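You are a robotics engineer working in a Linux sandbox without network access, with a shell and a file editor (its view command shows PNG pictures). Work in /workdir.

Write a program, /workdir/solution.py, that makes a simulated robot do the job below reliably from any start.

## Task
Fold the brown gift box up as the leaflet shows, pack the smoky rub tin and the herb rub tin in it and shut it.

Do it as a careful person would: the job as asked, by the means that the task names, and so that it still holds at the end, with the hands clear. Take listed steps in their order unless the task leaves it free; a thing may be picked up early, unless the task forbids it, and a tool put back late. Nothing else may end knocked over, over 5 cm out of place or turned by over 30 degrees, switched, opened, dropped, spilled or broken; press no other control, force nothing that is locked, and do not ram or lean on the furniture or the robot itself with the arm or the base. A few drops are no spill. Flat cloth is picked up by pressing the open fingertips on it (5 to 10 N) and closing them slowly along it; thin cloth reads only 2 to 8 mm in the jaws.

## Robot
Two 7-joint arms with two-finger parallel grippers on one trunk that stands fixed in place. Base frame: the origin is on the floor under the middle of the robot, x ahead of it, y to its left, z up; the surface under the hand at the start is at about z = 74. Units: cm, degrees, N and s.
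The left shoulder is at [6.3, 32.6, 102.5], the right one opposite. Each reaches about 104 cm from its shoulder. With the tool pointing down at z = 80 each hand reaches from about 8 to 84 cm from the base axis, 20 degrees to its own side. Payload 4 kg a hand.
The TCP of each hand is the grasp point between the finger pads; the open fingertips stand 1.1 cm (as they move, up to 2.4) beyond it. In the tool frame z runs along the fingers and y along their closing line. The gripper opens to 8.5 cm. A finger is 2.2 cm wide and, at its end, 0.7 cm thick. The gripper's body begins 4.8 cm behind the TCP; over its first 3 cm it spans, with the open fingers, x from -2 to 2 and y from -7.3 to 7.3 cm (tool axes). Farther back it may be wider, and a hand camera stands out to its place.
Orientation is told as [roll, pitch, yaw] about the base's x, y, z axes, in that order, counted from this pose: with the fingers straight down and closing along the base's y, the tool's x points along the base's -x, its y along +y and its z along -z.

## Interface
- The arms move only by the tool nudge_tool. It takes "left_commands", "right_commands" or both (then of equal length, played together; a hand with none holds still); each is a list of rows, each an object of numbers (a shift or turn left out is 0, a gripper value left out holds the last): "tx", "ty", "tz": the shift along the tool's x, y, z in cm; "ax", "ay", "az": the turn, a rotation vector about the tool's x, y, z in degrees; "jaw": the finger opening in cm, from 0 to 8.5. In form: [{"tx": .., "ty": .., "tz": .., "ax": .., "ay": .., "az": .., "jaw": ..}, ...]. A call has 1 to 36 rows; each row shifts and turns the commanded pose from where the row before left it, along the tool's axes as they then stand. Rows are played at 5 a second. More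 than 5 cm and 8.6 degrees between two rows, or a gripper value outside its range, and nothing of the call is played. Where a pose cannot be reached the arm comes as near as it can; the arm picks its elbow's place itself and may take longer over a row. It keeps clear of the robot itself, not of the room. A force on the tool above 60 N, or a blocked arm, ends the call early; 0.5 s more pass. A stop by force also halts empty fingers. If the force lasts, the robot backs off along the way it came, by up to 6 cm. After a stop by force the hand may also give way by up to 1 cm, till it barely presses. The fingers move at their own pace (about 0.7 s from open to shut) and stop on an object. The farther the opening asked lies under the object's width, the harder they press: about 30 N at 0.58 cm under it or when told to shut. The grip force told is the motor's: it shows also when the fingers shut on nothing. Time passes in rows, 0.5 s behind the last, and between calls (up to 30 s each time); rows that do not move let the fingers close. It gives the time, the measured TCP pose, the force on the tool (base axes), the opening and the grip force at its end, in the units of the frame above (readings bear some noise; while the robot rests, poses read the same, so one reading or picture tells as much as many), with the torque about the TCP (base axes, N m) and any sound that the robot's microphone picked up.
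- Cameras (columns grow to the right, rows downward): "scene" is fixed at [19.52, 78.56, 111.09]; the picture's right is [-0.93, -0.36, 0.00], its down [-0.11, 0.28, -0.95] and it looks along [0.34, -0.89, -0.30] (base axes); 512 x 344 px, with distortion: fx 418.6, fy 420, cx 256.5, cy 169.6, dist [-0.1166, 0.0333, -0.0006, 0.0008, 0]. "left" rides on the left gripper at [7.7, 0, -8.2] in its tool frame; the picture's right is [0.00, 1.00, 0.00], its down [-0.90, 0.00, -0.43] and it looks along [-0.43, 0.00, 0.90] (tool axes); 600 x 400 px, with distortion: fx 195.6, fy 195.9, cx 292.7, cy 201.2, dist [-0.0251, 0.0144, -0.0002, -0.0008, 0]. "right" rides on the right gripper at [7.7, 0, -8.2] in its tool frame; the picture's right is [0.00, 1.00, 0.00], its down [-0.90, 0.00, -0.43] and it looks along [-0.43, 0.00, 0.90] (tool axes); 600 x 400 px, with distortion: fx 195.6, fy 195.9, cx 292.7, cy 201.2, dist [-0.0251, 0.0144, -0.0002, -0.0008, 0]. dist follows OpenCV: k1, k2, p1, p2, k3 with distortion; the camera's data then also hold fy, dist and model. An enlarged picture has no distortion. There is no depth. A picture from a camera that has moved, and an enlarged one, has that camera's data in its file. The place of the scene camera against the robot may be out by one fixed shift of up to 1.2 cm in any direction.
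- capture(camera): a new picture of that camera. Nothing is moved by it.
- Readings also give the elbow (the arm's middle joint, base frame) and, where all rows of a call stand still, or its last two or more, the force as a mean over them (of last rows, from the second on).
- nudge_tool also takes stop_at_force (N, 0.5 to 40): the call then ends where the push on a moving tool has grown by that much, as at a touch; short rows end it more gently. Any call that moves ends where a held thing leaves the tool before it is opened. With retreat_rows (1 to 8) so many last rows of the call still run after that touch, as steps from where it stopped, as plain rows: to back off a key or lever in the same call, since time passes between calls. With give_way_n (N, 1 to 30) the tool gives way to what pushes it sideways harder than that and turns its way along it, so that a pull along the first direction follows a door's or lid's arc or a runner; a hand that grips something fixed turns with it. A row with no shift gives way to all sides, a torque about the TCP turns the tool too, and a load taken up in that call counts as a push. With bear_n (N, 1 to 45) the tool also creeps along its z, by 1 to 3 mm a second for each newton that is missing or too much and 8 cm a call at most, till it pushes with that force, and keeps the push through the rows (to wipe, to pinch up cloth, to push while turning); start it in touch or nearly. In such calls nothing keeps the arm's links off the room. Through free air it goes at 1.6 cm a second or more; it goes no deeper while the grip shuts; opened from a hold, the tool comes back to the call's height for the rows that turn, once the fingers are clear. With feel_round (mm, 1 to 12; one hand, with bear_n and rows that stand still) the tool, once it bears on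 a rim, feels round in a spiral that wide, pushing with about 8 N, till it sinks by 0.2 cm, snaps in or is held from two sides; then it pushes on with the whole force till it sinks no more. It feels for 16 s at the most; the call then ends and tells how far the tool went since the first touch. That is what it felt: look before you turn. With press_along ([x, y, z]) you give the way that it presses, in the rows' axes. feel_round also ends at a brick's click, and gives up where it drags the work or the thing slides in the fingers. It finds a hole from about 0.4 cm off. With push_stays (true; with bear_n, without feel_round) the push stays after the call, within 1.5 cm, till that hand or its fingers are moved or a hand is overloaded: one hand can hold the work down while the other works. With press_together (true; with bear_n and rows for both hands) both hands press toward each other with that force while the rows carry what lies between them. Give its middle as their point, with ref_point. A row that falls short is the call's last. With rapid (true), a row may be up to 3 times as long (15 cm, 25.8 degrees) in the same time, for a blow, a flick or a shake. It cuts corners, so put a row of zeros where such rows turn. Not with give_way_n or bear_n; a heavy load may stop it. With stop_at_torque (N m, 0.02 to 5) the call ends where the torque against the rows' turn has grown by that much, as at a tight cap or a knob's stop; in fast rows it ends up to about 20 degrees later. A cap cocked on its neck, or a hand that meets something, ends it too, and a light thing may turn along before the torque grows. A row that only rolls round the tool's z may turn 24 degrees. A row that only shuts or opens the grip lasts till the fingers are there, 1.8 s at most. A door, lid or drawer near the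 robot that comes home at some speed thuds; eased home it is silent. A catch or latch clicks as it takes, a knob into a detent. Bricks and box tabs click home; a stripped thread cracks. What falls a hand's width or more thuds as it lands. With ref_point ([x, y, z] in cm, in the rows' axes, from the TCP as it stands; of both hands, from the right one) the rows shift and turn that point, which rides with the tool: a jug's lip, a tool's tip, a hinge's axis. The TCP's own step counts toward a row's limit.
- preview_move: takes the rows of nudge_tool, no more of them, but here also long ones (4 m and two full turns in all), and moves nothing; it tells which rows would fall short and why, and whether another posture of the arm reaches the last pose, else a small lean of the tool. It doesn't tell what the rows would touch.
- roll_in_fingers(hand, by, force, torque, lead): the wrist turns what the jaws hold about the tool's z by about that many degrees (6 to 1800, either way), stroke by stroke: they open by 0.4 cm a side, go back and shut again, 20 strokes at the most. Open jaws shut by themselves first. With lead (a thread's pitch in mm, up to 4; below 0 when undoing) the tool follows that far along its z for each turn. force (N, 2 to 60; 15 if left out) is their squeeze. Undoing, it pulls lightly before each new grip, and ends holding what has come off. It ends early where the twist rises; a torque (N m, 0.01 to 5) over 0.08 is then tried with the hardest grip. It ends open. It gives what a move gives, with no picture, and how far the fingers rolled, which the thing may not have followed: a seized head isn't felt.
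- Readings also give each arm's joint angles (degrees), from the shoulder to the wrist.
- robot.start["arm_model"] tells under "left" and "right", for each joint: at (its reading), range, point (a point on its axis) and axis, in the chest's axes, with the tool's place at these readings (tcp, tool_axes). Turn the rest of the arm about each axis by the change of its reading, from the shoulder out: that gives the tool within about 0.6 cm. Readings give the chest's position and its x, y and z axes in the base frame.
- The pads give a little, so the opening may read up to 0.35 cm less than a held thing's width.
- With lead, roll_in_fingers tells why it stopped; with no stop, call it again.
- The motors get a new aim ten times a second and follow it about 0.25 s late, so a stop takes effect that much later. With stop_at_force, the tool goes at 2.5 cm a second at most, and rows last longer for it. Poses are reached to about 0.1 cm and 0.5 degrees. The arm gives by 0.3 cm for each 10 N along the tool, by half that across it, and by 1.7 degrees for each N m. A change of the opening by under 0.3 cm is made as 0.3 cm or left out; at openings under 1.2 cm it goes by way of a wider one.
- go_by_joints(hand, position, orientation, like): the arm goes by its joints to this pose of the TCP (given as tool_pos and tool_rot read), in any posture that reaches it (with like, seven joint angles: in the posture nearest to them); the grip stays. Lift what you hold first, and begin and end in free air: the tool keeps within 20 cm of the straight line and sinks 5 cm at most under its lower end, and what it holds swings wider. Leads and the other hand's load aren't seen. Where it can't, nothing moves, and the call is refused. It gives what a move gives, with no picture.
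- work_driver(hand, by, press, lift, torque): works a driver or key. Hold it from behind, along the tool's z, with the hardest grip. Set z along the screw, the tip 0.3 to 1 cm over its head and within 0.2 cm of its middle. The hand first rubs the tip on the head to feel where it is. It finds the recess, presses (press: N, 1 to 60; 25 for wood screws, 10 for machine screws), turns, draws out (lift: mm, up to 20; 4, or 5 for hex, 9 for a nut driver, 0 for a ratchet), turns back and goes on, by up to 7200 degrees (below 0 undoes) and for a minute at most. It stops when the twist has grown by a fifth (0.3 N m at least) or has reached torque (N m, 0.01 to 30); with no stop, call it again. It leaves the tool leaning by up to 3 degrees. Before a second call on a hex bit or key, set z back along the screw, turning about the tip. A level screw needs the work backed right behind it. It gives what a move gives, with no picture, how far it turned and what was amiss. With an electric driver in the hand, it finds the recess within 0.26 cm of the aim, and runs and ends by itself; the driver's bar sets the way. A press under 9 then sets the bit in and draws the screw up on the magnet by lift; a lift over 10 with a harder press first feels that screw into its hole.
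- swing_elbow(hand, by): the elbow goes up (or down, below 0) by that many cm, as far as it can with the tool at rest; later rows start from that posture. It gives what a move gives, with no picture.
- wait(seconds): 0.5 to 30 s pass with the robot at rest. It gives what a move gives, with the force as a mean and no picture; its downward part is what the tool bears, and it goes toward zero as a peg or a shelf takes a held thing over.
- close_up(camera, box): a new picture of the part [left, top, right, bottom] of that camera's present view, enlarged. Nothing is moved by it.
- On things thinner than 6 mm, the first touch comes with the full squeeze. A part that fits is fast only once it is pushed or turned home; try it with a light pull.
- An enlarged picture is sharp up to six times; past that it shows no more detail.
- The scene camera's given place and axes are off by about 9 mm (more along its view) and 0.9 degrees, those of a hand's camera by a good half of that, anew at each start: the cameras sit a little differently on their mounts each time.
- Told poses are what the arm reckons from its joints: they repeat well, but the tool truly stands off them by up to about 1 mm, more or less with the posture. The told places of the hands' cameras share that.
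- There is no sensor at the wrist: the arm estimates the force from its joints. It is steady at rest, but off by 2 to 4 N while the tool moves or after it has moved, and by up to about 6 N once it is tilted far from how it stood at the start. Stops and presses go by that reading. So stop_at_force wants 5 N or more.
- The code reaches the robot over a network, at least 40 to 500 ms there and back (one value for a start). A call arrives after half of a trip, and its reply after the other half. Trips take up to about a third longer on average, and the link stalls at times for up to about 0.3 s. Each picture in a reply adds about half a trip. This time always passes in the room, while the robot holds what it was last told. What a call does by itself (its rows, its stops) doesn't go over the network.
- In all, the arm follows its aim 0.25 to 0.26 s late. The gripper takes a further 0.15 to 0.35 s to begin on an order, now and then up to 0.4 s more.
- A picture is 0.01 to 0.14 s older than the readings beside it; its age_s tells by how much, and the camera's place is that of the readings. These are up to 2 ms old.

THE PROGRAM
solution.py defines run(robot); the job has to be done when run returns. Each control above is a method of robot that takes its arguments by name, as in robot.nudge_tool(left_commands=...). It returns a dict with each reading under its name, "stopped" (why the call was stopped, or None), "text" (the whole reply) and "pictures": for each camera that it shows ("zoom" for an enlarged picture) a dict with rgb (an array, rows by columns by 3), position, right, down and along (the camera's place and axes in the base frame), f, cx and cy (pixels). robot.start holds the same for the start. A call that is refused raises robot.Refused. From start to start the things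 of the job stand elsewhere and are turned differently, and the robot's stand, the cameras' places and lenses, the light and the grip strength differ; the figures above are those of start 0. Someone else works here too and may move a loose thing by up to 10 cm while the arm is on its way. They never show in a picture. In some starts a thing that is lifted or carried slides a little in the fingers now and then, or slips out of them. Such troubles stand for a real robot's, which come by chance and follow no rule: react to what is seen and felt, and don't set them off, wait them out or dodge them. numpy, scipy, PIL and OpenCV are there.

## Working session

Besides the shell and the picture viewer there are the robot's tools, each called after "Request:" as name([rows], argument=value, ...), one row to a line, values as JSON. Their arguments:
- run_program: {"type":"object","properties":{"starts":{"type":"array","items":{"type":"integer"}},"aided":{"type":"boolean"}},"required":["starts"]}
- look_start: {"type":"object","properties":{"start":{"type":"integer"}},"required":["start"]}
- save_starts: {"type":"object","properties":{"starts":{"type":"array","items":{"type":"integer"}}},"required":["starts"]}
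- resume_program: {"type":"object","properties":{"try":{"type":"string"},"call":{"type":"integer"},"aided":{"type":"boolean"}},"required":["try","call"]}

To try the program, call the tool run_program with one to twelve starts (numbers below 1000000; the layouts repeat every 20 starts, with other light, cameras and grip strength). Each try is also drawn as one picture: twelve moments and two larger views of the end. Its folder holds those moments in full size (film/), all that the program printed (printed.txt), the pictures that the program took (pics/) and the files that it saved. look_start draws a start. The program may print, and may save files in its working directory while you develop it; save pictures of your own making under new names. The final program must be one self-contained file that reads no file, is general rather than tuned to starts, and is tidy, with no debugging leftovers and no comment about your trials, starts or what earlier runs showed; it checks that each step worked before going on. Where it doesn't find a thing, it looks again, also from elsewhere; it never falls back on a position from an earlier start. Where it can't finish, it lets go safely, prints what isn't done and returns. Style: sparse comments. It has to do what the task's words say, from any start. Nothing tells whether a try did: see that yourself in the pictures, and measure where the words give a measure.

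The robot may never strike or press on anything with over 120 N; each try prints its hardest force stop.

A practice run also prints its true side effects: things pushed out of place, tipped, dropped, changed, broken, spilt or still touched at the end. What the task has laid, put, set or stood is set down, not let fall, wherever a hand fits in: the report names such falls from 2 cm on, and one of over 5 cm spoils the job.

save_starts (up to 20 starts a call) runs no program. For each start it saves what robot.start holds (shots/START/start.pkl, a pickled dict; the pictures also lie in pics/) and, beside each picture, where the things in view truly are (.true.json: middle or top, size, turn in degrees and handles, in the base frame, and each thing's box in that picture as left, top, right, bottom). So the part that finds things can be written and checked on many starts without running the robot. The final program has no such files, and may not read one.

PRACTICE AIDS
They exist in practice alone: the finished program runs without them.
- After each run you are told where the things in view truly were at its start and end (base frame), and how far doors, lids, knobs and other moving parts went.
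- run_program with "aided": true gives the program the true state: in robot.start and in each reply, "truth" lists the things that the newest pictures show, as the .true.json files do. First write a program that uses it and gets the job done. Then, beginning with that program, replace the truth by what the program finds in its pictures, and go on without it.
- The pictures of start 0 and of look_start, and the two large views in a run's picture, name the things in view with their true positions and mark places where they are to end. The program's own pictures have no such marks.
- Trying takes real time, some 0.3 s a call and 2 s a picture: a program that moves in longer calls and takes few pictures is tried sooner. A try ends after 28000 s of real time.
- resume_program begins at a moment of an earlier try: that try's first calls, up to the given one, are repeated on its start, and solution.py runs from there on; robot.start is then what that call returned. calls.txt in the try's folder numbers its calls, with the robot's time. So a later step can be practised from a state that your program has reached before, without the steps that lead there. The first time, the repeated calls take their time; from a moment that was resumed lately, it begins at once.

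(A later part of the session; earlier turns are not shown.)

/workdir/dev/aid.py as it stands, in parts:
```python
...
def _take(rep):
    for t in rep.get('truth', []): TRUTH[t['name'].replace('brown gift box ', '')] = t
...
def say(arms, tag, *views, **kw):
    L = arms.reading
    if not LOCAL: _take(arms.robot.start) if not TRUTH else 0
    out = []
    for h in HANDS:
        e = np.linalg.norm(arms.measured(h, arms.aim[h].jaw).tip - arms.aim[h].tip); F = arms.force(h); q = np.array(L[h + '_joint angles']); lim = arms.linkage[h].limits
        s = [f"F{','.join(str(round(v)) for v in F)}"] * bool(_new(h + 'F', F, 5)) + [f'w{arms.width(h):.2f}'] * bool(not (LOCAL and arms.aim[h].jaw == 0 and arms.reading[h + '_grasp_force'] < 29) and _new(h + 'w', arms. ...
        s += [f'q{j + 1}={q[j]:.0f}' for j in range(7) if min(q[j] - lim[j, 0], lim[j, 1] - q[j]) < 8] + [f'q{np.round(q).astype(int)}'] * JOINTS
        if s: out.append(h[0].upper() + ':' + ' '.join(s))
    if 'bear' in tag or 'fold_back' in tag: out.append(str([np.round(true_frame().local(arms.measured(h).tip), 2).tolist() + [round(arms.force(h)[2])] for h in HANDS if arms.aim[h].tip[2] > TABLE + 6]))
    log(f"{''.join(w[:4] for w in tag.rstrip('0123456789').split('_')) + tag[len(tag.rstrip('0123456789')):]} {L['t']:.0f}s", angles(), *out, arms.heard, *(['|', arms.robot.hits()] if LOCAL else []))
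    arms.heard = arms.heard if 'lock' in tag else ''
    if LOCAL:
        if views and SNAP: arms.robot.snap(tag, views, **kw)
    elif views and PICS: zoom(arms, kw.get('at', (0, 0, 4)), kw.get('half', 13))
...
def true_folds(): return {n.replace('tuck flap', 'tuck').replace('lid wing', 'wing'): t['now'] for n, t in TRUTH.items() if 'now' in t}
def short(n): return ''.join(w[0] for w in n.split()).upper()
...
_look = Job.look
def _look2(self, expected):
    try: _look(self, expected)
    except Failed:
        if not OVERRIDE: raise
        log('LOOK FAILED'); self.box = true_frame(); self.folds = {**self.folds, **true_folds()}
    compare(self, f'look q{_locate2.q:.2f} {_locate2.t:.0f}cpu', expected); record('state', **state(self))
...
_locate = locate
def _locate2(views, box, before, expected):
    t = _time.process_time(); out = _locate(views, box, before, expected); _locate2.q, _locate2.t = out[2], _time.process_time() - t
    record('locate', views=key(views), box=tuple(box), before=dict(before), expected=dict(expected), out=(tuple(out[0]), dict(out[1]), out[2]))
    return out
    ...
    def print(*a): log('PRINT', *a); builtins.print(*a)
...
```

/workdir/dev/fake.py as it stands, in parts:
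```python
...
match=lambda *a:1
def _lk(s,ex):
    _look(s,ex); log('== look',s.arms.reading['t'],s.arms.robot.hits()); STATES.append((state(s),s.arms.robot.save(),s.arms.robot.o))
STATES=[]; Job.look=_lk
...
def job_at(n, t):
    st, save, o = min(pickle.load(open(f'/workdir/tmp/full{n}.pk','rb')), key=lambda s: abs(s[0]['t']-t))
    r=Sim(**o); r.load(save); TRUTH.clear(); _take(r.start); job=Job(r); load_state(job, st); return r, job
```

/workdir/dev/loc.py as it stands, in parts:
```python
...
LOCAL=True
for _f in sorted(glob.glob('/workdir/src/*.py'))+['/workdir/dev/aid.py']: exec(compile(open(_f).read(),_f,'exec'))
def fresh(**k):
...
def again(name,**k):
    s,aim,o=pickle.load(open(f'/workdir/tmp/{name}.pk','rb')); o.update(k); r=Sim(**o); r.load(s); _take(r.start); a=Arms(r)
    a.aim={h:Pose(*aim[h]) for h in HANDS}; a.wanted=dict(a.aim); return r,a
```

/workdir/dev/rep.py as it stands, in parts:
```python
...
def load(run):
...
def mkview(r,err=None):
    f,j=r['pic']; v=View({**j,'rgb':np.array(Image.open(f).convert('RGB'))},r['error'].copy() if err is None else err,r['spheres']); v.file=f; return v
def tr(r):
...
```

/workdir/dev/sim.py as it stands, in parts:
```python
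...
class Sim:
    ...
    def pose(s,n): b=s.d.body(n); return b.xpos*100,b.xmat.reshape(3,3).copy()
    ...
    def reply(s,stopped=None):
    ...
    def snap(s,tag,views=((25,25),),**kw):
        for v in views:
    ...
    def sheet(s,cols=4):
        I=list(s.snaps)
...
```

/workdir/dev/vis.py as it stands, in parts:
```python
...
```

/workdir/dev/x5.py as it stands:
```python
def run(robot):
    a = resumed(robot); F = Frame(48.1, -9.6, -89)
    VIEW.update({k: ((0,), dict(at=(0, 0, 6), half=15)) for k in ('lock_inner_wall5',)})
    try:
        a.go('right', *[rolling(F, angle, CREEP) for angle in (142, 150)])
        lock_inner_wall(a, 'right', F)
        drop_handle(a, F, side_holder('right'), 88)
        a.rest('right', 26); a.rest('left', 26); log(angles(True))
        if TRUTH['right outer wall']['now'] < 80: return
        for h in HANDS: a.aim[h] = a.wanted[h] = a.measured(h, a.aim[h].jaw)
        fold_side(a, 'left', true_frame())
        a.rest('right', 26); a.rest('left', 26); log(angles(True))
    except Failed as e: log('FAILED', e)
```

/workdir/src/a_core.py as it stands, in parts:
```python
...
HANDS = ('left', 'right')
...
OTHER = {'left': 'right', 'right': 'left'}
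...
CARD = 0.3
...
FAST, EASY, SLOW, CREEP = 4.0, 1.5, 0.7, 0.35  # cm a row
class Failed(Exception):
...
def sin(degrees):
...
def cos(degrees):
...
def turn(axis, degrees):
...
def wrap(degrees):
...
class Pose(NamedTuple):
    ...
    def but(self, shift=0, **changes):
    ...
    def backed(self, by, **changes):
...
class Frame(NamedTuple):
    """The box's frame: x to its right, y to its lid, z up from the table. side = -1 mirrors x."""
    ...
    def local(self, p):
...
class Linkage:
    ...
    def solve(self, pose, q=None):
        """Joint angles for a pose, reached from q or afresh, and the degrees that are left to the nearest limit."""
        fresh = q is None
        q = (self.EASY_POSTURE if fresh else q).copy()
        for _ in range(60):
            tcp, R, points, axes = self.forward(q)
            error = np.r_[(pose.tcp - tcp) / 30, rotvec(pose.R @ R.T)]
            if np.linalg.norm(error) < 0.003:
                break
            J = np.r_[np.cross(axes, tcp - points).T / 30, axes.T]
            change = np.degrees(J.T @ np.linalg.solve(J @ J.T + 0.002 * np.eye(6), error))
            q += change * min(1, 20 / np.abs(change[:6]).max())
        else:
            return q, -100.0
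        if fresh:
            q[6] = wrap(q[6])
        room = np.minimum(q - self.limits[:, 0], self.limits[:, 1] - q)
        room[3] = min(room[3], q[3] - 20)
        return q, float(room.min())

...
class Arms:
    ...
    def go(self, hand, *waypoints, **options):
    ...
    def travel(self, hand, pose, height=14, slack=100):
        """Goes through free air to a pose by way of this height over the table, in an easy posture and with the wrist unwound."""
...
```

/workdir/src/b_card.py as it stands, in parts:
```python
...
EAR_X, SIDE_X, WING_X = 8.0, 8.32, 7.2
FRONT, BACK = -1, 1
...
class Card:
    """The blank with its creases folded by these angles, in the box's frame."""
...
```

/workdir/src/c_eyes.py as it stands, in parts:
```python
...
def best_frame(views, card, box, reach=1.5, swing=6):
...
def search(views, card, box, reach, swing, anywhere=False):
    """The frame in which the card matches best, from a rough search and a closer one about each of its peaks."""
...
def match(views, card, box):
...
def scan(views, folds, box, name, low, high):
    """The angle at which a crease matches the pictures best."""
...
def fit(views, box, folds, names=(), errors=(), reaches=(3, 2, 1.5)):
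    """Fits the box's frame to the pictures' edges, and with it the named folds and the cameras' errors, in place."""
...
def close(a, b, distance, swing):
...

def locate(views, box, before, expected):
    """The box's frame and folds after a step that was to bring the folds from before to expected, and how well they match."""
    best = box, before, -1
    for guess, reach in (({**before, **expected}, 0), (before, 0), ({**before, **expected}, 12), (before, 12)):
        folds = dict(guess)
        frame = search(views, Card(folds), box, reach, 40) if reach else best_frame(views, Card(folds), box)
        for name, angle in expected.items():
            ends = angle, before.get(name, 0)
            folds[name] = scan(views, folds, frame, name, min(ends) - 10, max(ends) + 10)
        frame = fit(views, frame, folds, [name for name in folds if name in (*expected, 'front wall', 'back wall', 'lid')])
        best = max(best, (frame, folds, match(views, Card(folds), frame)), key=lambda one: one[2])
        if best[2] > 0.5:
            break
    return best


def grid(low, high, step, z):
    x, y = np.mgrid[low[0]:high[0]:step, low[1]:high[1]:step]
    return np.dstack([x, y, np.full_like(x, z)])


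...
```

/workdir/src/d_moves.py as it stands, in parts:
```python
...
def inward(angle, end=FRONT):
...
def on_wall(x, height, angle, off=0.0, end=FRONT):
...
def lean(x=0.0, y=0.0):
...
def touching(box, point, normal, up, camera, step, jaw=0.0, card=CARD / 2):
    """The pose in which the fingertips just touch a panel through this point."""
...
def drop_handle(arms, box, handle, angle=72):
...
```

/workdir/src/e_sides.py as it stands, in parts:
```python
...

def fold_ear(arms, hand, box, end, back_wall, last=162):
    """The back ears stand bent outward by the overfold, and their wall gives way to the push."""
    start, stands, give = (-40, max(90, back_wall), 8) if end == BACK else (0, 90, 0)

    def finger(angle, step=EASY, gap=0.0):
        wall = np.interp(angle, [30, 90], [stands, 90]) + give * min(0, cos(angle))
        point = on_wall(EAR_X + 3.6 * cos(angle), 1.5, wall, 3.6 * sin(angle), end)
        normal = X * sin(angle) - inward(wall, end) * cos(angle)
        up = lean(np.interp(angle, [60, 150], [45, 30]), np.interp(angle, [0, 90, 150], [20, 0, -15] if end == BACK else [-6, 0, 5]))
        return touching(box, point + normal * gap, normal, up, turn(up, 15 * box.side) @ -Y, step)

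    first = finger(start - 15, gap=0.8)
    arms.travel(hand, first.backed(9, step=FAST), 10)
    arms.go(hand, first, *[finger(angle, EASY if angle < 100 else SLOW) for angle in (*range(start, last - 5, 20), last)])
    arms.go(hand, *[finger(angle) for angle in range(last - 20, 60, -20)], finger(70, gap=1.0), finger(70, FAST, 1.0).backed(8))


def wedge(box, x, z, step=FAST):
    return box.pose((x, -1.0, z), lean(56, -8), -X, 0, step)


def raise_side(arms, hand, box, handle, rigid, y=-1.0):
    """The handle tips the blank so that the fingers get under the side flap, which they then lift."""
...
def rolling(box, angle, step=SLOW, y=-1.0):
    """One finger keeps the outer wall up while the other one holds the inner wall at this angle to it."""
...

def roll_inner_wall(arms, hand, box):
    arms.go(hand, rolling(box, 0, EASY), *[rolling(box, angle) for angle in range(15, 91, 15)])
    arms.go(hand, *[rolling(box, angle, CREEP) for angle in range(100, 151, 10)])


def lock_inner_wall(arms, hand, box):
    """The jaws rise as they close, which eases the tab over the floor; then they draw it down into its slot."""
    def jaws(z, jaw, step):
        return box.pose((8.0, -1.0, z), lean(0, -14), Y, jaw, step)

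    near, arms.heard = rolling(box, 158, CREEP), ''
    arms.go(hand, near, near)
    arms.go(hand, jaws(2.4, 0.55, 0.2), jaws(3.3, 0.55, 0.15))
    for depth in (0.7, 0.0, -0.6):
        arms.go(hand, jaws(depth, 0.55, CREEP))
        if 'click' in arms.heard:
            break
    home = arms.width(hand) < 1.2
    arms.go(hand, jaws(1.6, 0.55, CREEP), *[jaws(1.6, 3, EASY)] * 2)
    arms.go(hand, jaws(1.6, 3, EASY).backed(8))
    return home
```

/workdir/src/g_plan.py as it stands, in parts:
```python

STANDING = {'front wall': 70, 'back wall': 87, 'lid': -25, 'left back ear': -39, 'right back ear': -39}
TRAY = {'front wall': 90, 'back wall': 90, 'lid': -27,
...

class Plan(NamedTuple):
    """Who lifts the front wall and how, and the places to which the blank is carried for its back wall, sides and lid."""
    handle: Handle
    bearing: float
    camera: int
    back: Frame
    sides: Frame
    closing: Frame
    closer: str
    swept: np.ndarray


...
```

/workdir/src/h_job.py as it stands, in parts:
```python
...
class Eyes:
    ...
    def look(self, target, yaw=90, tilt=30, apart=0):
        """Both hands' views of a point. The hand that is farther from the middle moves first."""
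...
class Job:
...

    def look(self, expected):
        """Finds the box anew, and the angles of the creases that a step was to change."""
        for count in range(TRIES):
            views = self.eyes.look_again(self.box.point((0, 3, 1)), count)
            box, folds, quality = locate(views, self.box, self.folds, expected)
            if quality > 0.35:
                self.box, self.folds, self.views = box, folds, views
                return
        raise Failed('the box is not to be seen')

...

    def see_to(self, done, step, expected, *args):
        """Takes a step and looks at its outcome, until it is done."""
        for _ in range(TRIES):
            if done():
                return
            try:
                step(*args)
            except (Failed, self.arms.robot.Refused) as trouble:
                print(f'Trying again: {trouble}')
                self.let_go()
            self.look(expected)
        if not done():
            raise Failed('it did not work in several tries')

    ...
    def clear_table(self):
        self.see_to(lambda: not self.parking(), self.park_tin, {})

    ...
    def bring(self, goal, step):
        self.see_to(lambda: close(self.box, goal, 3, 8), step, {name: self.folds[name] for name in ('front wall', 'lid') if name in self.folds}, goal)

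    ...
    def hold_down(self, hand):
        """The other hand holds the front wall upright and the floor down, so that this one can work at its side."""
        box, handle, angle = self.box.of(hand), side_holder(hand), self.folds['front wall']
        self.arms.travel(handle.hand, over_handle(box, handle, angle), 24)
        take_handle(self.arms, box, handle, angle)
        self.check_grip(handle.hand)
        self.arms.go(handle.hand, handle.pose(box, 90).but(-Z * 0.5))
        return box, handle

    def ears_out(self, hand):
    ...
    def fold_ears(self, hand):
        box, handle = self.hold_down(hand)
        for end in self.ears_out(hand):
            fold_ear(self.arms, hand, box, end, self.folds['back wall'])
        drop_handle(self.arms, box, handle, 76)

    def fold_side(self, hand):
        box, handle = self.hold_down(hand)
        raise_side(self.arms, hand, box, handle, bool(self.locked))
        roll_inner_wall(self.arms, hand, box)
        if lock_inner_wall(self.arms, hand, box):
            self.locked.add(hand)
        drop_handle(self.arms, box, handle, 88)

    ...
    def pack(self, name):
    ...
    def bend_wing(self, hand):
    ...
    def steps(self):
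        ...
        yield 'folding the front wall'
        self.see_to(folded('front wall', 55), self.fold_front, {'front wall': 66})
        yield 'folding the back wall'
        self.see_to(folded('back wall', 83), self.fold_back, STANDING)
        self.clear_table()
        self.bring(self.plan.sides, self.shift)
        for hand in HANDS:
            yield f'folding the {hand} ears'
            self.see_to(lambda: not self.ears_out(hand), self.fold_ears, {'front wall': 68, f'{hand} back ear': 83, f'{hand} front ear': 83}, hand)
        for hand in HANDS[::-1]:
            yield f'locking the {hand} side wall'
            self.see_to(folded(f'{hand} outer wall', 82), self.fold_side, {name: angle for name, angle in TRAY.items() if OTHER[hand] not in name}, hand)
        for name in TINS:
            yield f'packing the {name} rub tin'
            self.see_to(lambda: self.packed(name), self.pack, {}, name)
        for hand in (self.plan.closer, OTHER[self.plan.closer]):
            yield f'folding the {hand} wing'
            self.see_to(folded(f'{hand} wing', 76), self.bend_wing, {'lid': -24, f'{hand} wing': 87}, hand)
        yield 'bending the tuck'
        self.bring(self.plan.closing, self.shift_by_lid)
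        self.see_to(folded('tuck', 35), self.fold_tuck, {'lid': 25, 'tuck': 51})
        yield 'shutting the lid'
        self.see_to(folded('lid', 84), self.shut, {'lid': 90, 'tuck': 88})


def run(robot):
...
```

View /workdir/tmp/a.png

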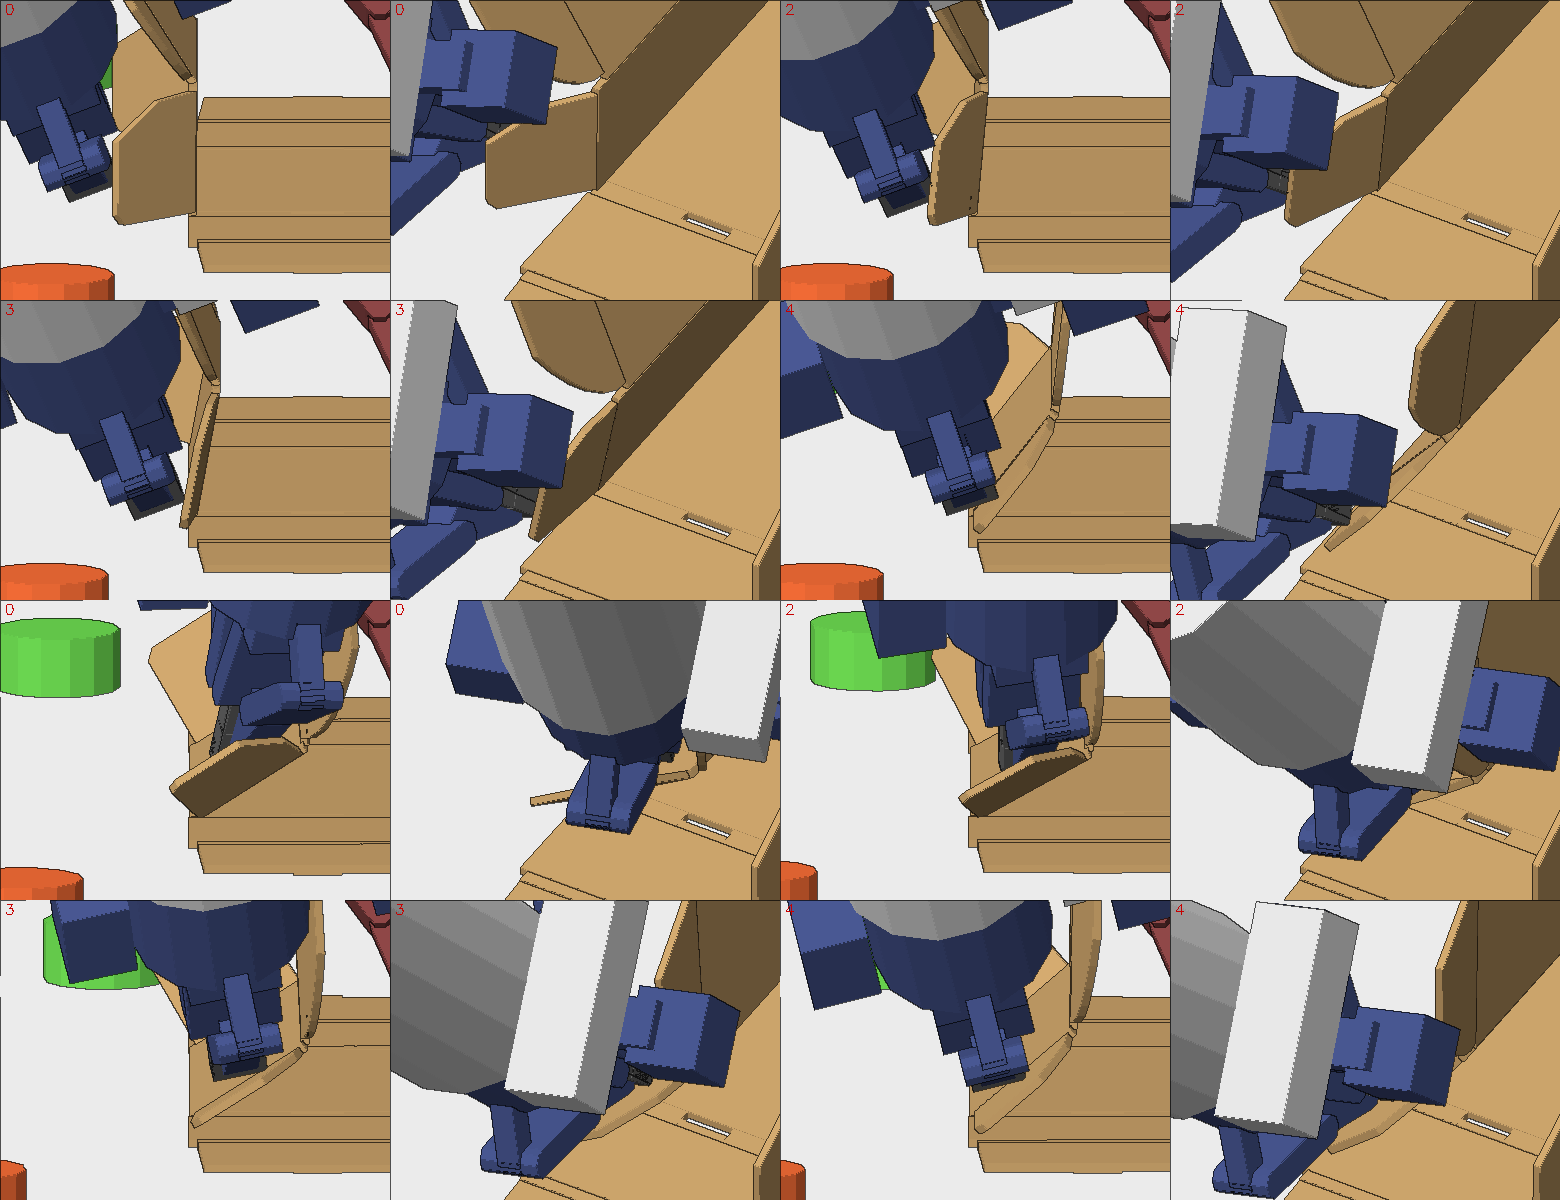

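```bash
cd /workdir; cut -c1-150 runs/032_start17/log.txt | head -32; echo; cut -c1-130 runs/033_start17/log.txt | grep -E "BW|ear" | head -30
```

```text
carr1 138s FW=70 BW=84 L=-26 LBE=-39 RBE=-39 box(48.2,-9.5,0.0) -89 t0 L:F-4,8,22 w0.28 R:F0,-1,-2 w3.00 
drophand1 140s FW=52 L:F-2,3,5 w3.04 e1.0 
drophand2 142s  L:e1.0 
Frame(x=48.2, y=-9.5, yaw=-89.0, z=74.0, side=1)
takehand1 152s  L:w4.00 e1.0 
takehand2 154s FW=76 L:w0.28 e0.7 
foldside1 155s FW=90 BW=82 L:F-4,4,16 
foldear1 169s BW=80 L=-29 RBE=158 L:F2,0,14 R:w0.00 
foldear2 172s RBE=82 
foldear3 186s RFE=163 
foldear4 189s RFE=83 
raisside1 200s FW=80 LOW=3 LWT=5 box(47.9,-9.1,1.8) -89 t8 L:F0,0,7 e0.7 
raisside2 202s  L:e0.7 
raisside3 204s FW=90 LOW=1 LWT=1 ROW=12 RWT=7 RIW=6 box(48.1,-9.6,-0.1) -89 t0 L:F-3,5,16 
raisside4 207s RFE=90 ROW=90 RBE=90 RWT=1 RIW=1 
raisside5 210s ROW=88 RWT=3 L:F-2,-1,16 
rollinnewall1 214s ROW=90 RWT=71 RIW=17 R:F0,1,4 w4.84 
rollinnewall2 217s BW=83 RWT=83 RIW=56 R:w3.32 
rollinnewall3 220s RWT=86 RIW=80 R:w1.84 
rollinnewall4 222s RWT=83 RIW=82 R:F-11,-2,43 e2.1 
rollinnewall5 225s ROW=89 RIW=80 R:F-1,1,0 w3.00 
rollinnewall6 227s RFE=86 ROW=51 RBE=82 RWT=48 RIW=46 
drophand1 229s FW=69 RFE=83 box(48.4,-9.5,0.0) -90 t0 L:F-2,0,0 w3.00 e1.1 
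drophand2 231s FW=65 box(48.5,-9.2,-0.1) -91 t0 L:e1.0 
FW=65 BW=83 RFE=83 L=-29 LBE=-38 ROW=51 RBE=82 RWT=48 RIW=46 box(48.5,-9.2,-0.1) -91 t0

run1 217s RWT=83 RIW=68 FW=90 RFE=90 ROW=90 RBE=90 BW=83 L=-29 LBE=-38 box(48.2,-9.6,-0.1) -89 t0 L:F-1,1,13 w0.28 R:F-1,1,0 w3.28
  TEXT ['heard: click']
  KEY heard click
lockinnewall4 226s BW=88 R:F-1,0,-2 w2.96 
RWT=79 RIW=100 FW=90 RFE=90 ROW=90 RBE=89 BW=88 L=-29 LBE=-38 box(47.8,-9.7,-0.1) -89 t0
foldear1 264s LBE=161 L:w0.00 R:F0,4,11 
foldear2 267s LBE=83 
foldear3 275s LFE=163 
foldear4 277s LFE=82 
RWT=79 RIW=100 FW=90 RFE=89 ROW=90 RBE=89 LFE=90 LOW=90 BW=89 LWT=77 L=-28 LBE=90 LIW=102 box(47.6,-9.7,-0.1) -89 t0
```

```bash
cd /workdir; cat > tmp/e1.py <<'E'
import sys; A=sys.argv[1:]; sys.argv=sys.argv[:1]
exec(open('/workdir/dev/fake.py').read())
for ang in (112,118,124):
    r,job=job_at(17,197); print('-----',ang)
    box,handle=job.hold_down('left'); a=job.arms
    a.go(handle.hand,*[handle.pose(box,t).but(-Z*.5) for t in (100,110,ang)])
    if ang==118: r.snap(0,((-90,10),(0,80)),at=(0,0,6),half=14)
    fold_ear(a,'left',box,BACK,job.folds['back wall']); print({k:np.round(v) for k,v in r.S['span'].items() if k=='back wall'})
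    if ang==118: r.sheet(2)
E
python3 tmp/e1.py | cut -c1-250 | grep -v takehand
```

```text
----- 112
holddown1 212s FW=90 R:F-1,1,11  | 
<mod1 214s FW=112  | 
foldear1 222s BW=81 LBE=154 box(48.4,-2.1,0.0) -90 t0 L:w0.23 R:F1,-1,3  | L-LIMIT7=172 Lfollower:LBE=1 Lpad:LBE=3
foldear2 225s BW=91 LBE=79 L:w0.09 q7=173  | Lpad:LBE=4 L-LIMIT7=173
{'back wall': array([ -2., 164.])}
----- 118
holddown1 212s FW=90 R:F-1,1,11  | 
<mod1 214s FW=119  | 
foldear1 222s BW=81 LBE=152 box(48.4,-2.1,0.0) -90 t0 L:w0.46 R:F1,-1,4  | L-LIMIT7=172 Lfollower:LBE=1 Rdriver:lid=0 Lpad:LBE=3
foldear2 225s BW=91 LBE=79 L:q7=173  | Lpad:LBE=2 L-LIMIT7=173
{'back wall': array([ -2., 164.])}
----- 124
holddown1 212s FW=90 R:F-1,1,11  | 
<mod1 214s FW=124 BW=81  | Rcoupler:BW=1
foldear1 223s LBE=153 box(48.5,-2.1,0.0) -90 t0 L:w0.20 R:F1,-1,4  | Rcoupler:BW=1 L-LIMIT7=172 Lcoupler:LLW=0 Lfollower:LBE=1 Lpad2:LBE=1 Lpad:LBE=2
foldear2 225s BW=83 LBE=79 L:q7=173  | Lpad:LBE=2 Rcoupler:BW=1 L-LIMIT7=173
{'back wall': array([ -2., 164.])}
```

```bash
cd /workdir; python3 - <<'E'
p='/workdir/src/e_sides.py'; s=open(p).read()
old=s[s.index("def fold_ear("):s.index("def wedge(")]
new='''def press_handle(arms, box, handle, *angles):
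    arms.go(handle.hand, *[handle.pose(box, angle).but(-Z * 0.5) for angle in angles])


def fold_ear(arms, hand, box, end, last=162):
    """The back ears stand bent outward by the overfold, and their wall gives way to the push."""
    start, give = (-45, 8) if end == BACK else (0, 0)

    def finger(angle, step=EASY, gap=0.0):
        wall = 90 + give * min(0, cos(angle))
        point = on_wall(EAR_X + 3.6 * cos(angle), 1.5, wall, 3.6 * sin(angle), end)
        normal = X * sin(angle) - inward(wall, end) * cos(angle)
        up = lean(np.interp(angle, [60, 150], [45, 30]), np.interp(angle, [0, 90, 150], [20, 0, -15] if end == BACK else [-6, 0, 5]))
        return touching(box, point + normal * gap, normal, up, turn(up, 20 * box.side) @ -Y, step)

    first, way = finger(start - 15, gap=0.8), [*range(start, last - 5, 20), last]
    arms.travel(hand, first.backed(9, step=FAST), 10)
    arms.go(hand, first)
    if not arms.go(hand, *[finger(angle, SLOW) for angle in way if angle < 70], stop_at_force=12):
        arms.go(hand, arms.aim[hand].backed(8, step=EASY))
        raise Failed(f'the {hand} ear is caught')
    arms.go(hand, *[finger(angle, SLOW) for angle in way if angle >= 70], *[finger(angle) for angle in range(last - 20, 60, -20)])
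    arms.go(hand, finger(70, gap=1.0), finger(70, FAST, 1.0).backed(8))


'''
s=s.replace(old,new)
old=s[s.index("def roll_inner_wall("):s.index("def lock_inner_wall(")]
new='''def catch_side(arms, hand, box, outer):
    """A side that has sprung back half rolled is taken between the open jaws and stood up again."""
    def jaws(angle, gap=0.0, step=SLOW):
        tilt, jaw = np.interp(angle, [45, 90], [50, 28]), np.interp(angle, [45, 90], [6.2, 4.9]) + 2 * gap
        up, across = np.array([sin(tilt), 0, cos(tilt)]) * cos(14) - Y * sin(14), np.array([cos(tilt), 0, -sin(tilt)])
        pad = np.array([SIDE_X + 4.0 * cos(angle), -1.0, CARD / 2 + 4.0 * sin(angle)]) + (0.25 + gap) * np.array([sin(angle), 0, -cos(angle)])
        return box.pose(pad - across * jaw / 2, up, np.cross(up, across), jaw, step)

    arms.travel(hand, jaws(outer, 0.8, FAST).backed(9), 14)
    arms.go(hand, jaws(outer, 0.8, EASY), *[jaws(angle) for angle in np.linspace(outer, 90, 5)])


def roll_inner_wall(arms, hand, box, start):
    arms.go(hand, rolling(box, start, EASY), *[rolling(box, angle) for angle in range(start, 91, 15)])
    arms.go(hand, *[rolling(box, angle, CREEP) for angle in range(100, 151, 10)])


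'''
s=s.replace(old,new); open(p,'w').write(s)
p='/workdir/src/h_job.py'; s=open(p).read()
s=s.replace("        self.arms.go(handle.hand, handle.pose(box, 90).but(-Z * 0.5))\n","        press_handle(self.arms, box, handle, 90)\n")
s=s.replace('''        for end in self.ears_out(hand):
            fold_ear(self.arms, hand, box, end, self.folds['back wall'])
''','''        # A back wall that leans in jams its ear on the side flap. Till an ear props it up, the holding hand leans on it.
        unpropped = all(len(self.ears_out(one)) == 2 for one in HANDS)
        for end in self.ears_out(hand):
            press_handle(self.arms, box, handle, *((100, 112, 123) if unpropped and end == BACK else (90,)))
            fold_ear(self.arms, hand, box, end)
''')
s=s.replace('''        raise_side(self.arms, hand, box, handle, bool(self.locked))
        roll_inner_wall(self.arms, hand, box)
''','''        half_rolled = self.folds.get(f'{hand} wall top', 0) + self.folds.get(f'{hand} inner wall', 0) > 45
        if half_rolled:
            catch_side(self.arms, hand, box, self.folds[f'{hand} outer wall'])
        else:
            raise_side(self.arms, hand, box, handle, bool(self.locked))
        roll_inner_wall(self.arms, hand, box, 90 if half_rolled else 0)
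''')
open(p,'w').write(s)
E
cat > tmp/e2.py <<'E'
import sys; A=sys.argv[1:]; sys.argv=sys.argv[:1]
exec(open('/workdir/dev/fake.py').read())
r,job=job_at(17,197); a=job.arms
for h in HANDS: job.fold_ears(h); job.look({})
box,handle=job.hold_down('right'); raise_side(a,'right',box,handle,False); roll_inner_wall(a,'right',box,0)
a.go('right',rolling(box,158),rolling(box,158).but(jaw=5.5).backed(9)); drop_handle(a,box,handle,88); job.look({})
pickle.dump(STATES,open('/workdir/tmp/full917.pk','wb'))
print({short(k):round(v) for k,v in job.folds.items()})
job.fold_side('right'); job.look({}); print({short(k):round(v) for k,v in job.folds.items()})
E
python3 tmp/e2.py | cut -c1-220 | grep -v -E "takehand|drophand"
```

```text
preshand1 212s FW=90 R:F-1,1,11  | 
preshand2 214s FW=124 BW=82  | Rcoupler:lid=0 Rcoupler:BW=0
foldear1 218s LBE=-41 L:w0.52 q7=172 R:F-2,0,6  | Rcoupler:BW=0 L-LIMIT7=173
foldear2 222s LBE=55 L:q7=175  | L-LIMIT7=175 Rcoupler:BW=1 Lfollower:LBE=1 Lpad2:LBE=1 Lpad:LBE=3
foldear3 227s BW=84 LBE=76 box(48.5,-2.1,0.0) -90 t0 L:w0.18 q7=174  | L-LIMIT7=174 Rcoupler:BW=1 Lpad:LBE=3
foldear4 228s  L:q7=173  | L-LIMIT7=173
preshand1 230s FW=90 BW=91 box(48.2,-2.0,0.0) -90 t0 L:q7=173 R:F0,0,0  | Rcoupler:BW=0
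foldear1 242s   | 
foldear2 246s LFE=56  | Lpad:LFE=2
foldear3 249s LFE=80  | Lpad:LFE=3
foldear4 250s   | 
   swing left True [   9   21   20  109  -54   71 -162] [-20  27 -31  92 -18  61  91] look
== look 263.1 
preshand1 278s FW=90 L:F0,-1,11  | 
preshand2 279s   | 
foldear1 287s L=-29 L:F0,1,3  | Rcoupler:RLW=4
foldear2 291s L=-32 RBE=53 R:w0.19  | Rcoupler:RLW=1 Rpad2:RBE=0 Rpad:RBE=2
foldear3 296s RBE=78 R:w0.04  | Rpad:RBE=4
foldear4 297s  R:w0.27  | 
preshand1 297s   | 
foldear1 301s   | 
foldear2 304s RFE=56 R:w0.52  | Rpad:RFE=2
foldear3 308s RFE=78 R:w0.17  | Rpad:RFE=5
foldear4 310s   | 
   swing right True [   4   22   22  107  -51   76 -118] [-25  27 -31  92 -18  64  95] look
== look 322.1 
preshand1 337s FW=90 L:F-1,-1,11  | 
raisside1 341s FW=79 LOW=7 box(48.1,-1.7,1.7) -90 t9 L:F0,0,0  | 
raisside2 343s box(48.2,-1.4,1.3) -89 t7  | Rpad2:RIW=1
raisside3 344s FW=89 ROW=12 RWT=7 RIW=6 LOW=0 box(48.3,-1.9,0.0) -89 t0 L:F1,0,7  | Rpad2:RIW=3
raisside4 347s ROW=90 RWT=0 RIW=0 RFE=90 RBE=90  | Rpad2:RIW=2 Rpad:RIW=3 Rpad:RWT=2 Rpad:ROW=2
raisside5 350s ROW=86 RWT=4 RIW=3  | Rpad:ROW=3 Rpad:RWT=1 Rpad:RIW=2
rollinnewall1 354s ROW=90 RWT=81 RIW=11 L:F0,1,2 R:w4.63  | Rpad:RIW=2 Rpad:ROW=2
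rollinnewall2 357s RWT=100 RIW=52 R:w3.12  | Rpad:RIW=2 Rpad:ROW=8
<mod1 360s ROW=41 RWT=49 RIW=26 RFE=86 RBE=85 R:w5.40  | Rpad:RIW=2 Rpad:ROW=3 Rpad2:ROW=2 Rpad:RWT=0
   swing right True [ 84  22  65 102 -19  56 -14] [-25  28 -31  92 -18  63  95] look
== look 373.5 
{'FW': 61, 'BW': 87, 'L': -32, 'T': 0, 'ROW': 41, 'RWT': 49, 'RIW': 26, 'RFE': 78, 'RBE': 82, 'RW': 0, 'LOW': 0, 'LWT': 0, 'LIW': 0, 'LFE': 79, 'LBE': 76, 'LW': 0}
preshand1 388s FW=90 RFE=86 L:F-1,-1,11  | 
   swing right True [-25  28 -31  92 -18  63  95] [ -33   35  -23  129  106  -40 -106] catch_side
catcside1 394s ROW=75 RWT=-33 RIW=93 RFE=89 RBE=88 box(48.9,-1.5,0.0) -91 t0 L:F0,9,4 R:F1,-8,1  | Rpad:ROW=31 Rpad2:RIW=24 Rpad:RWT=3 Rpad2:RWT=6
rollinnewall1 395s RWT=-25 RIW=85 R:w5.24  | Rpad:ROW=20 Rpad:RWT=4 Rpad2:RWT=4 Rpad2:RIW=19
rollinnewall2 398s BW=88 ROW=79 RWT=1 RIW=82 L:F-2,3,2 R:F1,-3,10 w4.26  | Rpad:ROW=13 Rpad:RWT=6 Rpad2:RWT=16 Rpad2:RIW=16 Rspring:RIW=19 Rpad2:ROW=6
lockinnewall1 399s RWT=-2 RIW=90 R:w4.00  | Rpad2:ROW=8 Rpad2:RWT=13 Rspring:RIW=26 Rpad2:RIW=14 Rpad:ROW=4
lockinnewall2 402s FW=92 ROW=74 RWT=-6 LOW=3 box(49.1,-1.6,0.8) -90 t5 R:F0,-2,-4  | Rpad:ROW=11 Rpad2:ROW=6 Rpad2:RWT=29 Rspring:RIW=24 Rpad2:RIW=19 Rpad:RFE=4
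lockinnewall3 404s RWT=-25 RIW=118 LOW=-1 box(49.0,-1.4,0.3) -90 t2 R:F4,-4,19 w3.73 e0.8  | Rpad:RFE=13 Rpad:ROW=20 Rpad2:ROW=4 Rpad2:RWT=29 Rspring:RIW=24 Rpad2:RIW=9 Rspring:RWT=9
lockinnewall4 405s ROW=76 RWT=-41 RIW=136 R:F4,-4,27 e1.2  | Rpad:RFE=17 Rpad:ROW=21 Rspring:RWT=13 Rpad2:RWT=3 Rspring:RIW=15 Rpad2:RIW=5
lockinnewall5 406s FW=90 RWT=-35 R:w3.63 e1.3  | Rpad:RFE=20 Rpad:ROW=23 Rspring:RWT=8 Rspring:RIW=14 Rpad2:RIW=6
lockinnewall6 408s BW=90 RWT=2 RIW=93 R:F-1,-1,0 w4.70  | Rpad:RFE=20 Rpad:ROW=22 Rspring:RWT=22 Rspring:RIW=22 Rpad2:RIW=10
lockinnewall7 410s ROW=60 RWT=-9 RIW=79 LOW=5 box(48.9,-2.0,0.7) -91 t5 L:F-1,-2,4 R:w2.91  | Rspring:RWT=15 Rspring:RIW=17 Rpad2:RIW=5 Rpad2:RWT=15 Rpad:RWT=12 Rpad:RIW=2
   swing right True [  1  21 -48  98  30  60 -60] [-24  28 -31  90 -18  64  95] look
   swing left True [ -29   48  -90  102 -142  -56   26] [-19  28 -31  91 -18  61  90] look
== look 419.0 
{'FW': 61, 'BW': 87, 'L': -32, 'T': 0, 'ROW': 41, 'RWT': -17, 'RIW': 70, 'RFE': 78, 'RBE': 83, 'RW': 0, 'LOW': 0, 'LWT': 0, 'LIW': 0, 'LFE': 79, 'LBE': 76, 'LW': 0}
```

```bash
cd /workdir; python3 - <<'E'
p='/workdir/src/e_sides.py'; s=open(p).read()
old=s[s.index("def catch_side("):s.index("def lock_inner_wall(")]
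new='''def catch_side(arms, hand, box):
    """A side that has sprung back half rolled is stood up again by one finger, while the other one passes over it."""
    def jaws(x, z, step=SLOW):
        up, across = np.array([sin(48), 0, cos(48)]) * cos(14) - Y * sin(14), np.array([cos(48), 0, -sin(48)])
        return box.pose(np.array([x, -1.0, z]) - across * 2.75, up, np.cross(up, across), 5.5, step)

    arms.travel(hand, jaws(18.5, 3.4, FAST).backed(8), 14)
    arms.go(hand, jaws(18.5, 3.4, EASY), jaws(12, 3.4), jaws(SIDE_X + 0.4, 3.8))


def roll_inner_wall(arms, hand, box, start):
    arms.go(hand, rolling(box, start, EASY), *[rolling(box, angle) for angle in range(start, 91, 15)])
    arms.go(hand, *[rolling(box, angle, CREEP) for angle in range(100, 151, 10)])


'''
s=s.replace(old,new); open(p,'w').write(s)
p='/workdir/src/h_job.py'; s=open(p).read()
s=s.replace("catch_side(self.arms, hand, box, self.folds[f'{hand} outer wall'])","catch_side(self.arms, hand, box)")
open(p,'w').write(s)
E
cat > tmp/e2.py <<'E'
import sys; A=sys.argv[1:]; sys.argv=sys.argv[:1]
exec(open('/workdir/dev/fake.py').read())
for st in ((41,49,26),(51,48,46),(51,33,72)):
    r,job=job_at(917,373); a=job.arms
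    for n,v in zip(('right outer wall','right wall top','right inner wall'),st):
        i=r.names.index(n); r.S['rest'][i]=r.d.qpos[r.qa[i]]=math.radians(v)
    r.run(1); _take(r.reply()); job.folds=true_folds()
    job.fold_side('right'); print({short(k):round(v) for k,v in true_folds().items()})
E
python3 tmp/e2.py | cut -c1-200 | grep -v -E "takehand|drophand"
```

```text
preshand1 390s FW=90 RFE=86 L:F-1,-1,11  | 
   swing right True [-25  28 -31  92 -18  63  95] [ -56   40  -42  124  133  -34 -126] catch_side
catcside1 396s ROW=88 RFE=90 RBE=89 L:F0,0,4  | Rpad:RIW=1 Rpad:ROW=2
rollinnewall1 398s RWT=64 RIW=34 R:w4.68  | Rpad:ROW=2 Rpad:RIW=1
rollinnewall2 401s RWT=96 RIW=56 R:w3.14  | Rpad:ROW=3 Rpad:RIW=1
lockinnewall1 402s RWT=99 RIW=60 R:w2.61  | Rpad:ROW=1 Rpad:RIW=2
lockinnewall2 404s RWT=83 RIW=97 LOW=4 box(49.0,-2.1,0.6) -91 t4 R:F-1,0,-6 w0.96  | Rpad:ROW=12 Rpad:RIW=5 Rpad2:ROW=11 Rpad2:RIW=17
lockinnewall3 407s BW=89 RWT=102 RIW=79 LOW=-0 box(48.9,-1.9,0.0) -91 t0 R:F1,0,21 e0.9 click | Rpad:ROW=11 Rpad2:ROW=19 Rpad:RIW=8 Rpad2:RIW=17
lockinnewall4 408s RWT=92 RIW=86 R:F0,0,0 w2.73 click | Rpad:ROW=7 Rpad2:ROW=15 Rpad:RIW=8 Rpad2:RIW=13
lockinnewall5 410s  R:w2.86 click | 
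{'FW': 83, 'BW': 89, 'L': -32, 'T': 0, 'ROW': 89, 'RWT': 92, 'RIW': 87, 'RFE': 90, 'RBE': 90, 'RW': 0, 'LOW': 0, 'LWT': 0, 'LIW': 0, 'LFE': 80, 'LBE': 76, 'LW': 0}
preshand1 390s FW=90 RFE=87 L:F-1,-1,11  | 
   swing right True [-25  28 -31  92 -18  63  95] [ -56   40  -42  124  133  -34 -126] catch_side
catcside1 396s ROW=89 RFE=90 RBE=90 L:F0,0,4  | Rpad:ROW=2
rollinnewall1 398s BW=88 RWT=51 RIW=49 R:w4.67  | Rpad:ROW=2 Rpad:RIW=0
rollinnewall2 401s RWT=79 RIW=74 R:w3.12  | Rpad:ROW=3 Rpad:RIW=1
lockinnewall1 402s RWT=82 RIW=78 R:w2.59  | Rpad:ROW=1 Rpad:RIW=1 Rpad2:ROW=1
lockinnewall2 404s RIW=97 LOW=4 box(49.0,-2.1,0.6) -91 t4 R:F-1,0,-6 w0.96  | Rpad:ROW=11 Rpad2:ROW=10 Rpad:RIW=5 Rpad2:RIW=17
lockinnewall3 407s RWT=102 RIW=79 LOW=-0 box(48.9,-1.9,0.0) -91 t0 R:F1,0,22 e0.9 click | Rpad:ROW=11 Rpad2:ROW=19 Rpad:RIW=8 Rpad2:RIW=17
lockinnewall4 408s RWT=92 RIW=86 R:F0,0,0 w2.73 click | Rpad:ROW=9 Rpad2:ROW=14 Rpad:RIW=7 Rpad2:RIW=14
lockinnewall5 410s  R:w2.86 click | 
{'FW': 83, 'BW': 89, 'L': -32, 'T': 0, 'ROW': 89, 'RWT': 91, 'RIW': 87, 'RFE': 90, 'RBE': 90, 'RW': 0, 'LOW': 0, 'LWT': 0, 'LIW': 0, 'LFE': 80, 'LBE': 76, 'LW': 0}
preshand1 390s FW=90 RFE=87 L:F-1,-1,11  | 
   swing right True [-25  28 -31  92 -18  63  95] [ -56   40  -42  124  133  -34 -126] catch_side
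catcside1 396s ROW=88 RFE=90 RBE=90 L:F0,0,4  | Rpad:ROW=2
rollinnewall1 398s BW=88 R:w4.66  | Rpad:ROW=2
rollinnewall2 401s RWT=55 RIW=99 R:w3.11  | Rpad:ROW=3 Rpad:RIW=1
lockinnewall1 402s RIW=105 R:w2.57  | Rpad:ROW=3 Rpad:RIW=1 Rpad2:ROW=1
lockinnewall2 404s RWT=52 RIW=127 LOW=3 box(49.0,-2.1,0.5) -91 t3 R:F-1,1,-5 w0.88  | Rpad2:ROW=7 Rpad:RIW=5 Rpad:ROW=14 Rpad2:RIW=11
lockinnewall3 407s RWT=83 RIW=98 LOW=-0 box(48.9,-1.9,0.0) -91 t0 R:F1,0,22 e0.9  | Rpad:ROW=14 Rpad2:ROW=14 Rpad:RIW=7 Rpad2:RIW=14
lockinnewall4 408s RWT=101 RIW=80 R:e1.0 click | Rpad:ROW=8 Rpad2:ROW=14 Rpad:RIW=7 Rpad2:RIW=14
lockinnewall5 409s RWT=88 RIW=91 R:F0,0,0 w2.74 click | Rpad:ROW=8 Rpad2:ROW=14 Rpad:RIW=6 Rpad2:RIW=18
lockinnewall6 411s  R:w2.86 click | 
{'FW': 82, 'BW': 89, 'L': -32, 'T': 0, 'ROW': 89, 'RWT': 87, 'RIW': 91, 'RFE': 90, 'RBE': 90, 'RW': 0, 'LOW': 0, 'LWT': 0, 'LIW': 0, 'LFE': 80, 'LBE': 76, 'LW': 0}
```

```bash
cd /workdir; python3 - <<'E'
p='/workdir/src/a_core.py'; s=open(p).read()
s=s.replace('''        if fresh:
            q[6] = wrap(q[6])
''','''        if fresh and q[5] < 0:
            q = self.solve(pose, np.r_[q[:4], wrap(q[4] + 180), -q[5], q[6] + 180])[0]
        if fresh:
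            q[6] = wrap(q[6])
''')
open(p,'w').write(s)
p='/workdir/src/c_eyes.py'; s=open(p).read()
old=s[s.index("def locate("):s.index("def grid(")]
new='''def locate(views, box, before, outcomes):
    """The box's frame and folds after a step that has left the folds as before or as in one of the outcomes, and how well they match."""
    best, aim = (box, before, -1), outcomes[0]
    guesses = [{**before, **outcome} for outcome in outcomes] + [dict(before)] * bool(aim)
    for reach in (0, 12):
        for guess in guesses:
            folds = {**dict.fromkeys(aim, 0), **guess}
            frame = search(views, Card(folds), box, reach, 40) if reach else best_frame(views, Card(folds), box)
            for name, angle in aim.items():
                ends = angle, before.get(name, 0)
                folds[name] = scan(views, folds, frame, name, min(ends) - 10, max(ends) + 10)
            frame = fit(views, frame, folds, [name for name in folds if name in (*aim, 'front wall', 'back wall', 'lid')])
            best = max(best, (frame, folds, match(views, Card(folds), frame)), key=lambda one: one[2])
        if best[2] > 0.42:
            break
    return best


'''
s=s.replace(old,new); open(p,'w').write(s)
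p='/workdir/src/h_job.py'; s=open(p).read()
s=s.replace('''    def look(self, expected):
        """Finds the box anew, and the angles of the creases that a step was to change."""''','''    def look(self, *outcomes):
        """Finds the box anew, and the angles of the creases that a step may have changed."""''')
s=s.replace("locate(views, self.box, self.folds, expected)","locate(views, self.box, self.folds, outcomes or [{}])")
s=s.replace('''    def see_to(self, done, step, expected, *args):''','''    def see_to(self, done, step, *outcomes):''').replace("                step(*args)\n","                step()\n").replace("            self.look(expected)\n","            self.look(*outcomes)\n")
s=s.replace("self.park_tin, {})","self.park_tin)")
s=s.replace("self.see_to(lambda: close(self.box, goal, 3, 8), step, {name: self.folds[name] for name in ('front wall', 'lid') if name in self.folds}, goal)","self.see_to(lambda: close(self.box, goal, 3, 8), lambda: step(goal))")
s=s.replace("self.fold_ears, {'front wall': 68, f'{hand} back ear': 83, f'{hand} front ear': 83}, hand)","lambda: self.fold_ears(hand), at_side(hand, EARS_IN))")
s=s.replace("self.fold_side, {name: angle for name, angle in TRAY.items() if OTHER[hand] not in name}, hand)","lambda: self.fold_side(hand),\n                        {**at_side(hand, LOCKED), 'front wall': 86, 'back wall': 89}, *[at_side(hand, sprung) for sprung in SPRUNG])")
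s=s.replace("self.pack, {}, name)","lambda: self.pack(name))")
s=s.replace("self.bend_wing, {'lid': -24, f'{hand} wing': 87}, hand)","lambda: self.bend_wing(hand), {'lid': -24, f'{hand} wing': 87})")
open(p,'w').write(s)
p='/workdir/src/g_plan.py'; s=open(p).read()
old=s[s.index("STANDING = "):s.index("class Plan(")]
new='''def at_side(hand, folds):
    return {f'{hand} {name}': angle for name, angle in folds.items()}


STANDING = {'front wall': 66, 'back wall': 88, 'lid': -27, 'left back ear': -42, 'right back ear': -42}
EARS_IN = {'back ear': 82, 'front ear': 83}
LOCKED = {'outer wall': 90, 'wall top': 79, 'inner wall': 100, 'front ear': 90, 'back ear': 90}
SPRUNG = {'outer wall': 51, 'wall top': 42, 'inner wall': 58}, {'outer wall': 48}
TRAY = {'front wall': 90, 'back wall': 90, 'lid': -27, **at_side('left', LOCKED), **at_side('right', LOCKED)}


'''
s=s.replace(old,new); open(p,'w').write(s)
p='/workdir/dev/aid.py'; s=open(p).read()
s=s.replace("def _look2(self, expected):\n    try: _look(self, expected)","def _look2(self, *outcomes):\n    expected = outcomes[0] if outcomes else {}\n    try: _look(self, *outcomes)")
s=s.replace("expected=dict(expected), out=","expected=list(expected), out=")
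s=s.replace("< 8] + [f'q{np.round","< 10] + [f'q{np.round")
open(p,'w').write(s)
p='/workdir/dev/fake.py'; s=open(p).read()
s=s.replace("def _lk(s,ex):\n    _look(s,ex)","def _lk(s,*ex):\n    _look(s,*ex)"); open(p,'w').write(s)
E
cat > tmp/r2.py <<'E'
exec(open('/workdir/dev/rep.py').read())
for run in sys.argv[1:]:
  for r in [r for k,r in load(run) if k=='locate']:
    V=[mkview(v) for v in r['vs']]; T,F=tr(r); ex=r['expected']
    if isinstance(ex,dict): ex=[ex]+([at_side('right',s) for s in SPRUNG] if 'right outer wall' in ex else [])
    t=time.time(); b,f,q=_locate(V,Frame(*r['box']),r['before'],ex); d=T.local(b.point((0,0,0)))
    print(run[-3:],round(r['t']),f'q{q:.2f}/{match(V,Card(F),T):.2f} {time.time()-t:.0f}s',np.round(d[:2],2),round(wrap(b.yaw-T.yaw),1),*[f'{short(n)}={f.get(n,0):.0f}/{F[n]:.0f}' for n in F if abs(f.get(n,0)-F[n])>5])
E
python3 tmp/r2.py 036_start117 036_start104 037_start115
```

```text
117 65 q0.70/0.69 0s [-0.    0.05] -0.2
117 137 q0.69/0.68 0s [-0.    0.04] -0.2
117 245 q0.66/0.64 0s [ 0.01 -0.09] 0.1
117 310 q0.58/0.54 2s [0.09 0.01] 0.6
117 344 q0.55/0.58 1s [0.07 0.02] -0.1
117 404 q0.59/0.55 1s [-0.04  0.06] -0.2
117 482 q0.51/0.57 1s [-0.02  0.06] -0.2 L=-15/-22
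117 572 q0.60/0.59 5s [0.01 0.01] -0.0
117 660 q0.60/0.58 4s [0.01 0.04] -0.3
117 753 q0.61/0.59 4s [-0.05  0.  ] -0.3
117 838 q0.61/0.60 4s [0.05 0.02] -0.2 RWT=31/37
104 57 q0.70/0.68 0s [-0.    0.04] -0.4
104 87 q0.70/0.69 1s [-0.03  0.04] -0.3
104 146 q0.69/0.66 0s [0.05 0.06] 0.5
104 204 q0.63/0.60 2s [-0.02  0.04] -0.5
104 242 q0.63/0.62 1s [0.01 0.01] -0.1
104 280 q0.58/0.56 1s [-0.04  0.08] -0.1
104 307 q0.56/0.54 1s [0.02 0.06] 0.1
104 346 q0.57/0.56 1s [0.02 0.02] -0.0 LBE=-3/-8
115 199 q0.53/0.50 1s [0.27 0.01] 0.2
115 227 q0.54/0.51 1s [ 0.07 -0.12] -0.2
```

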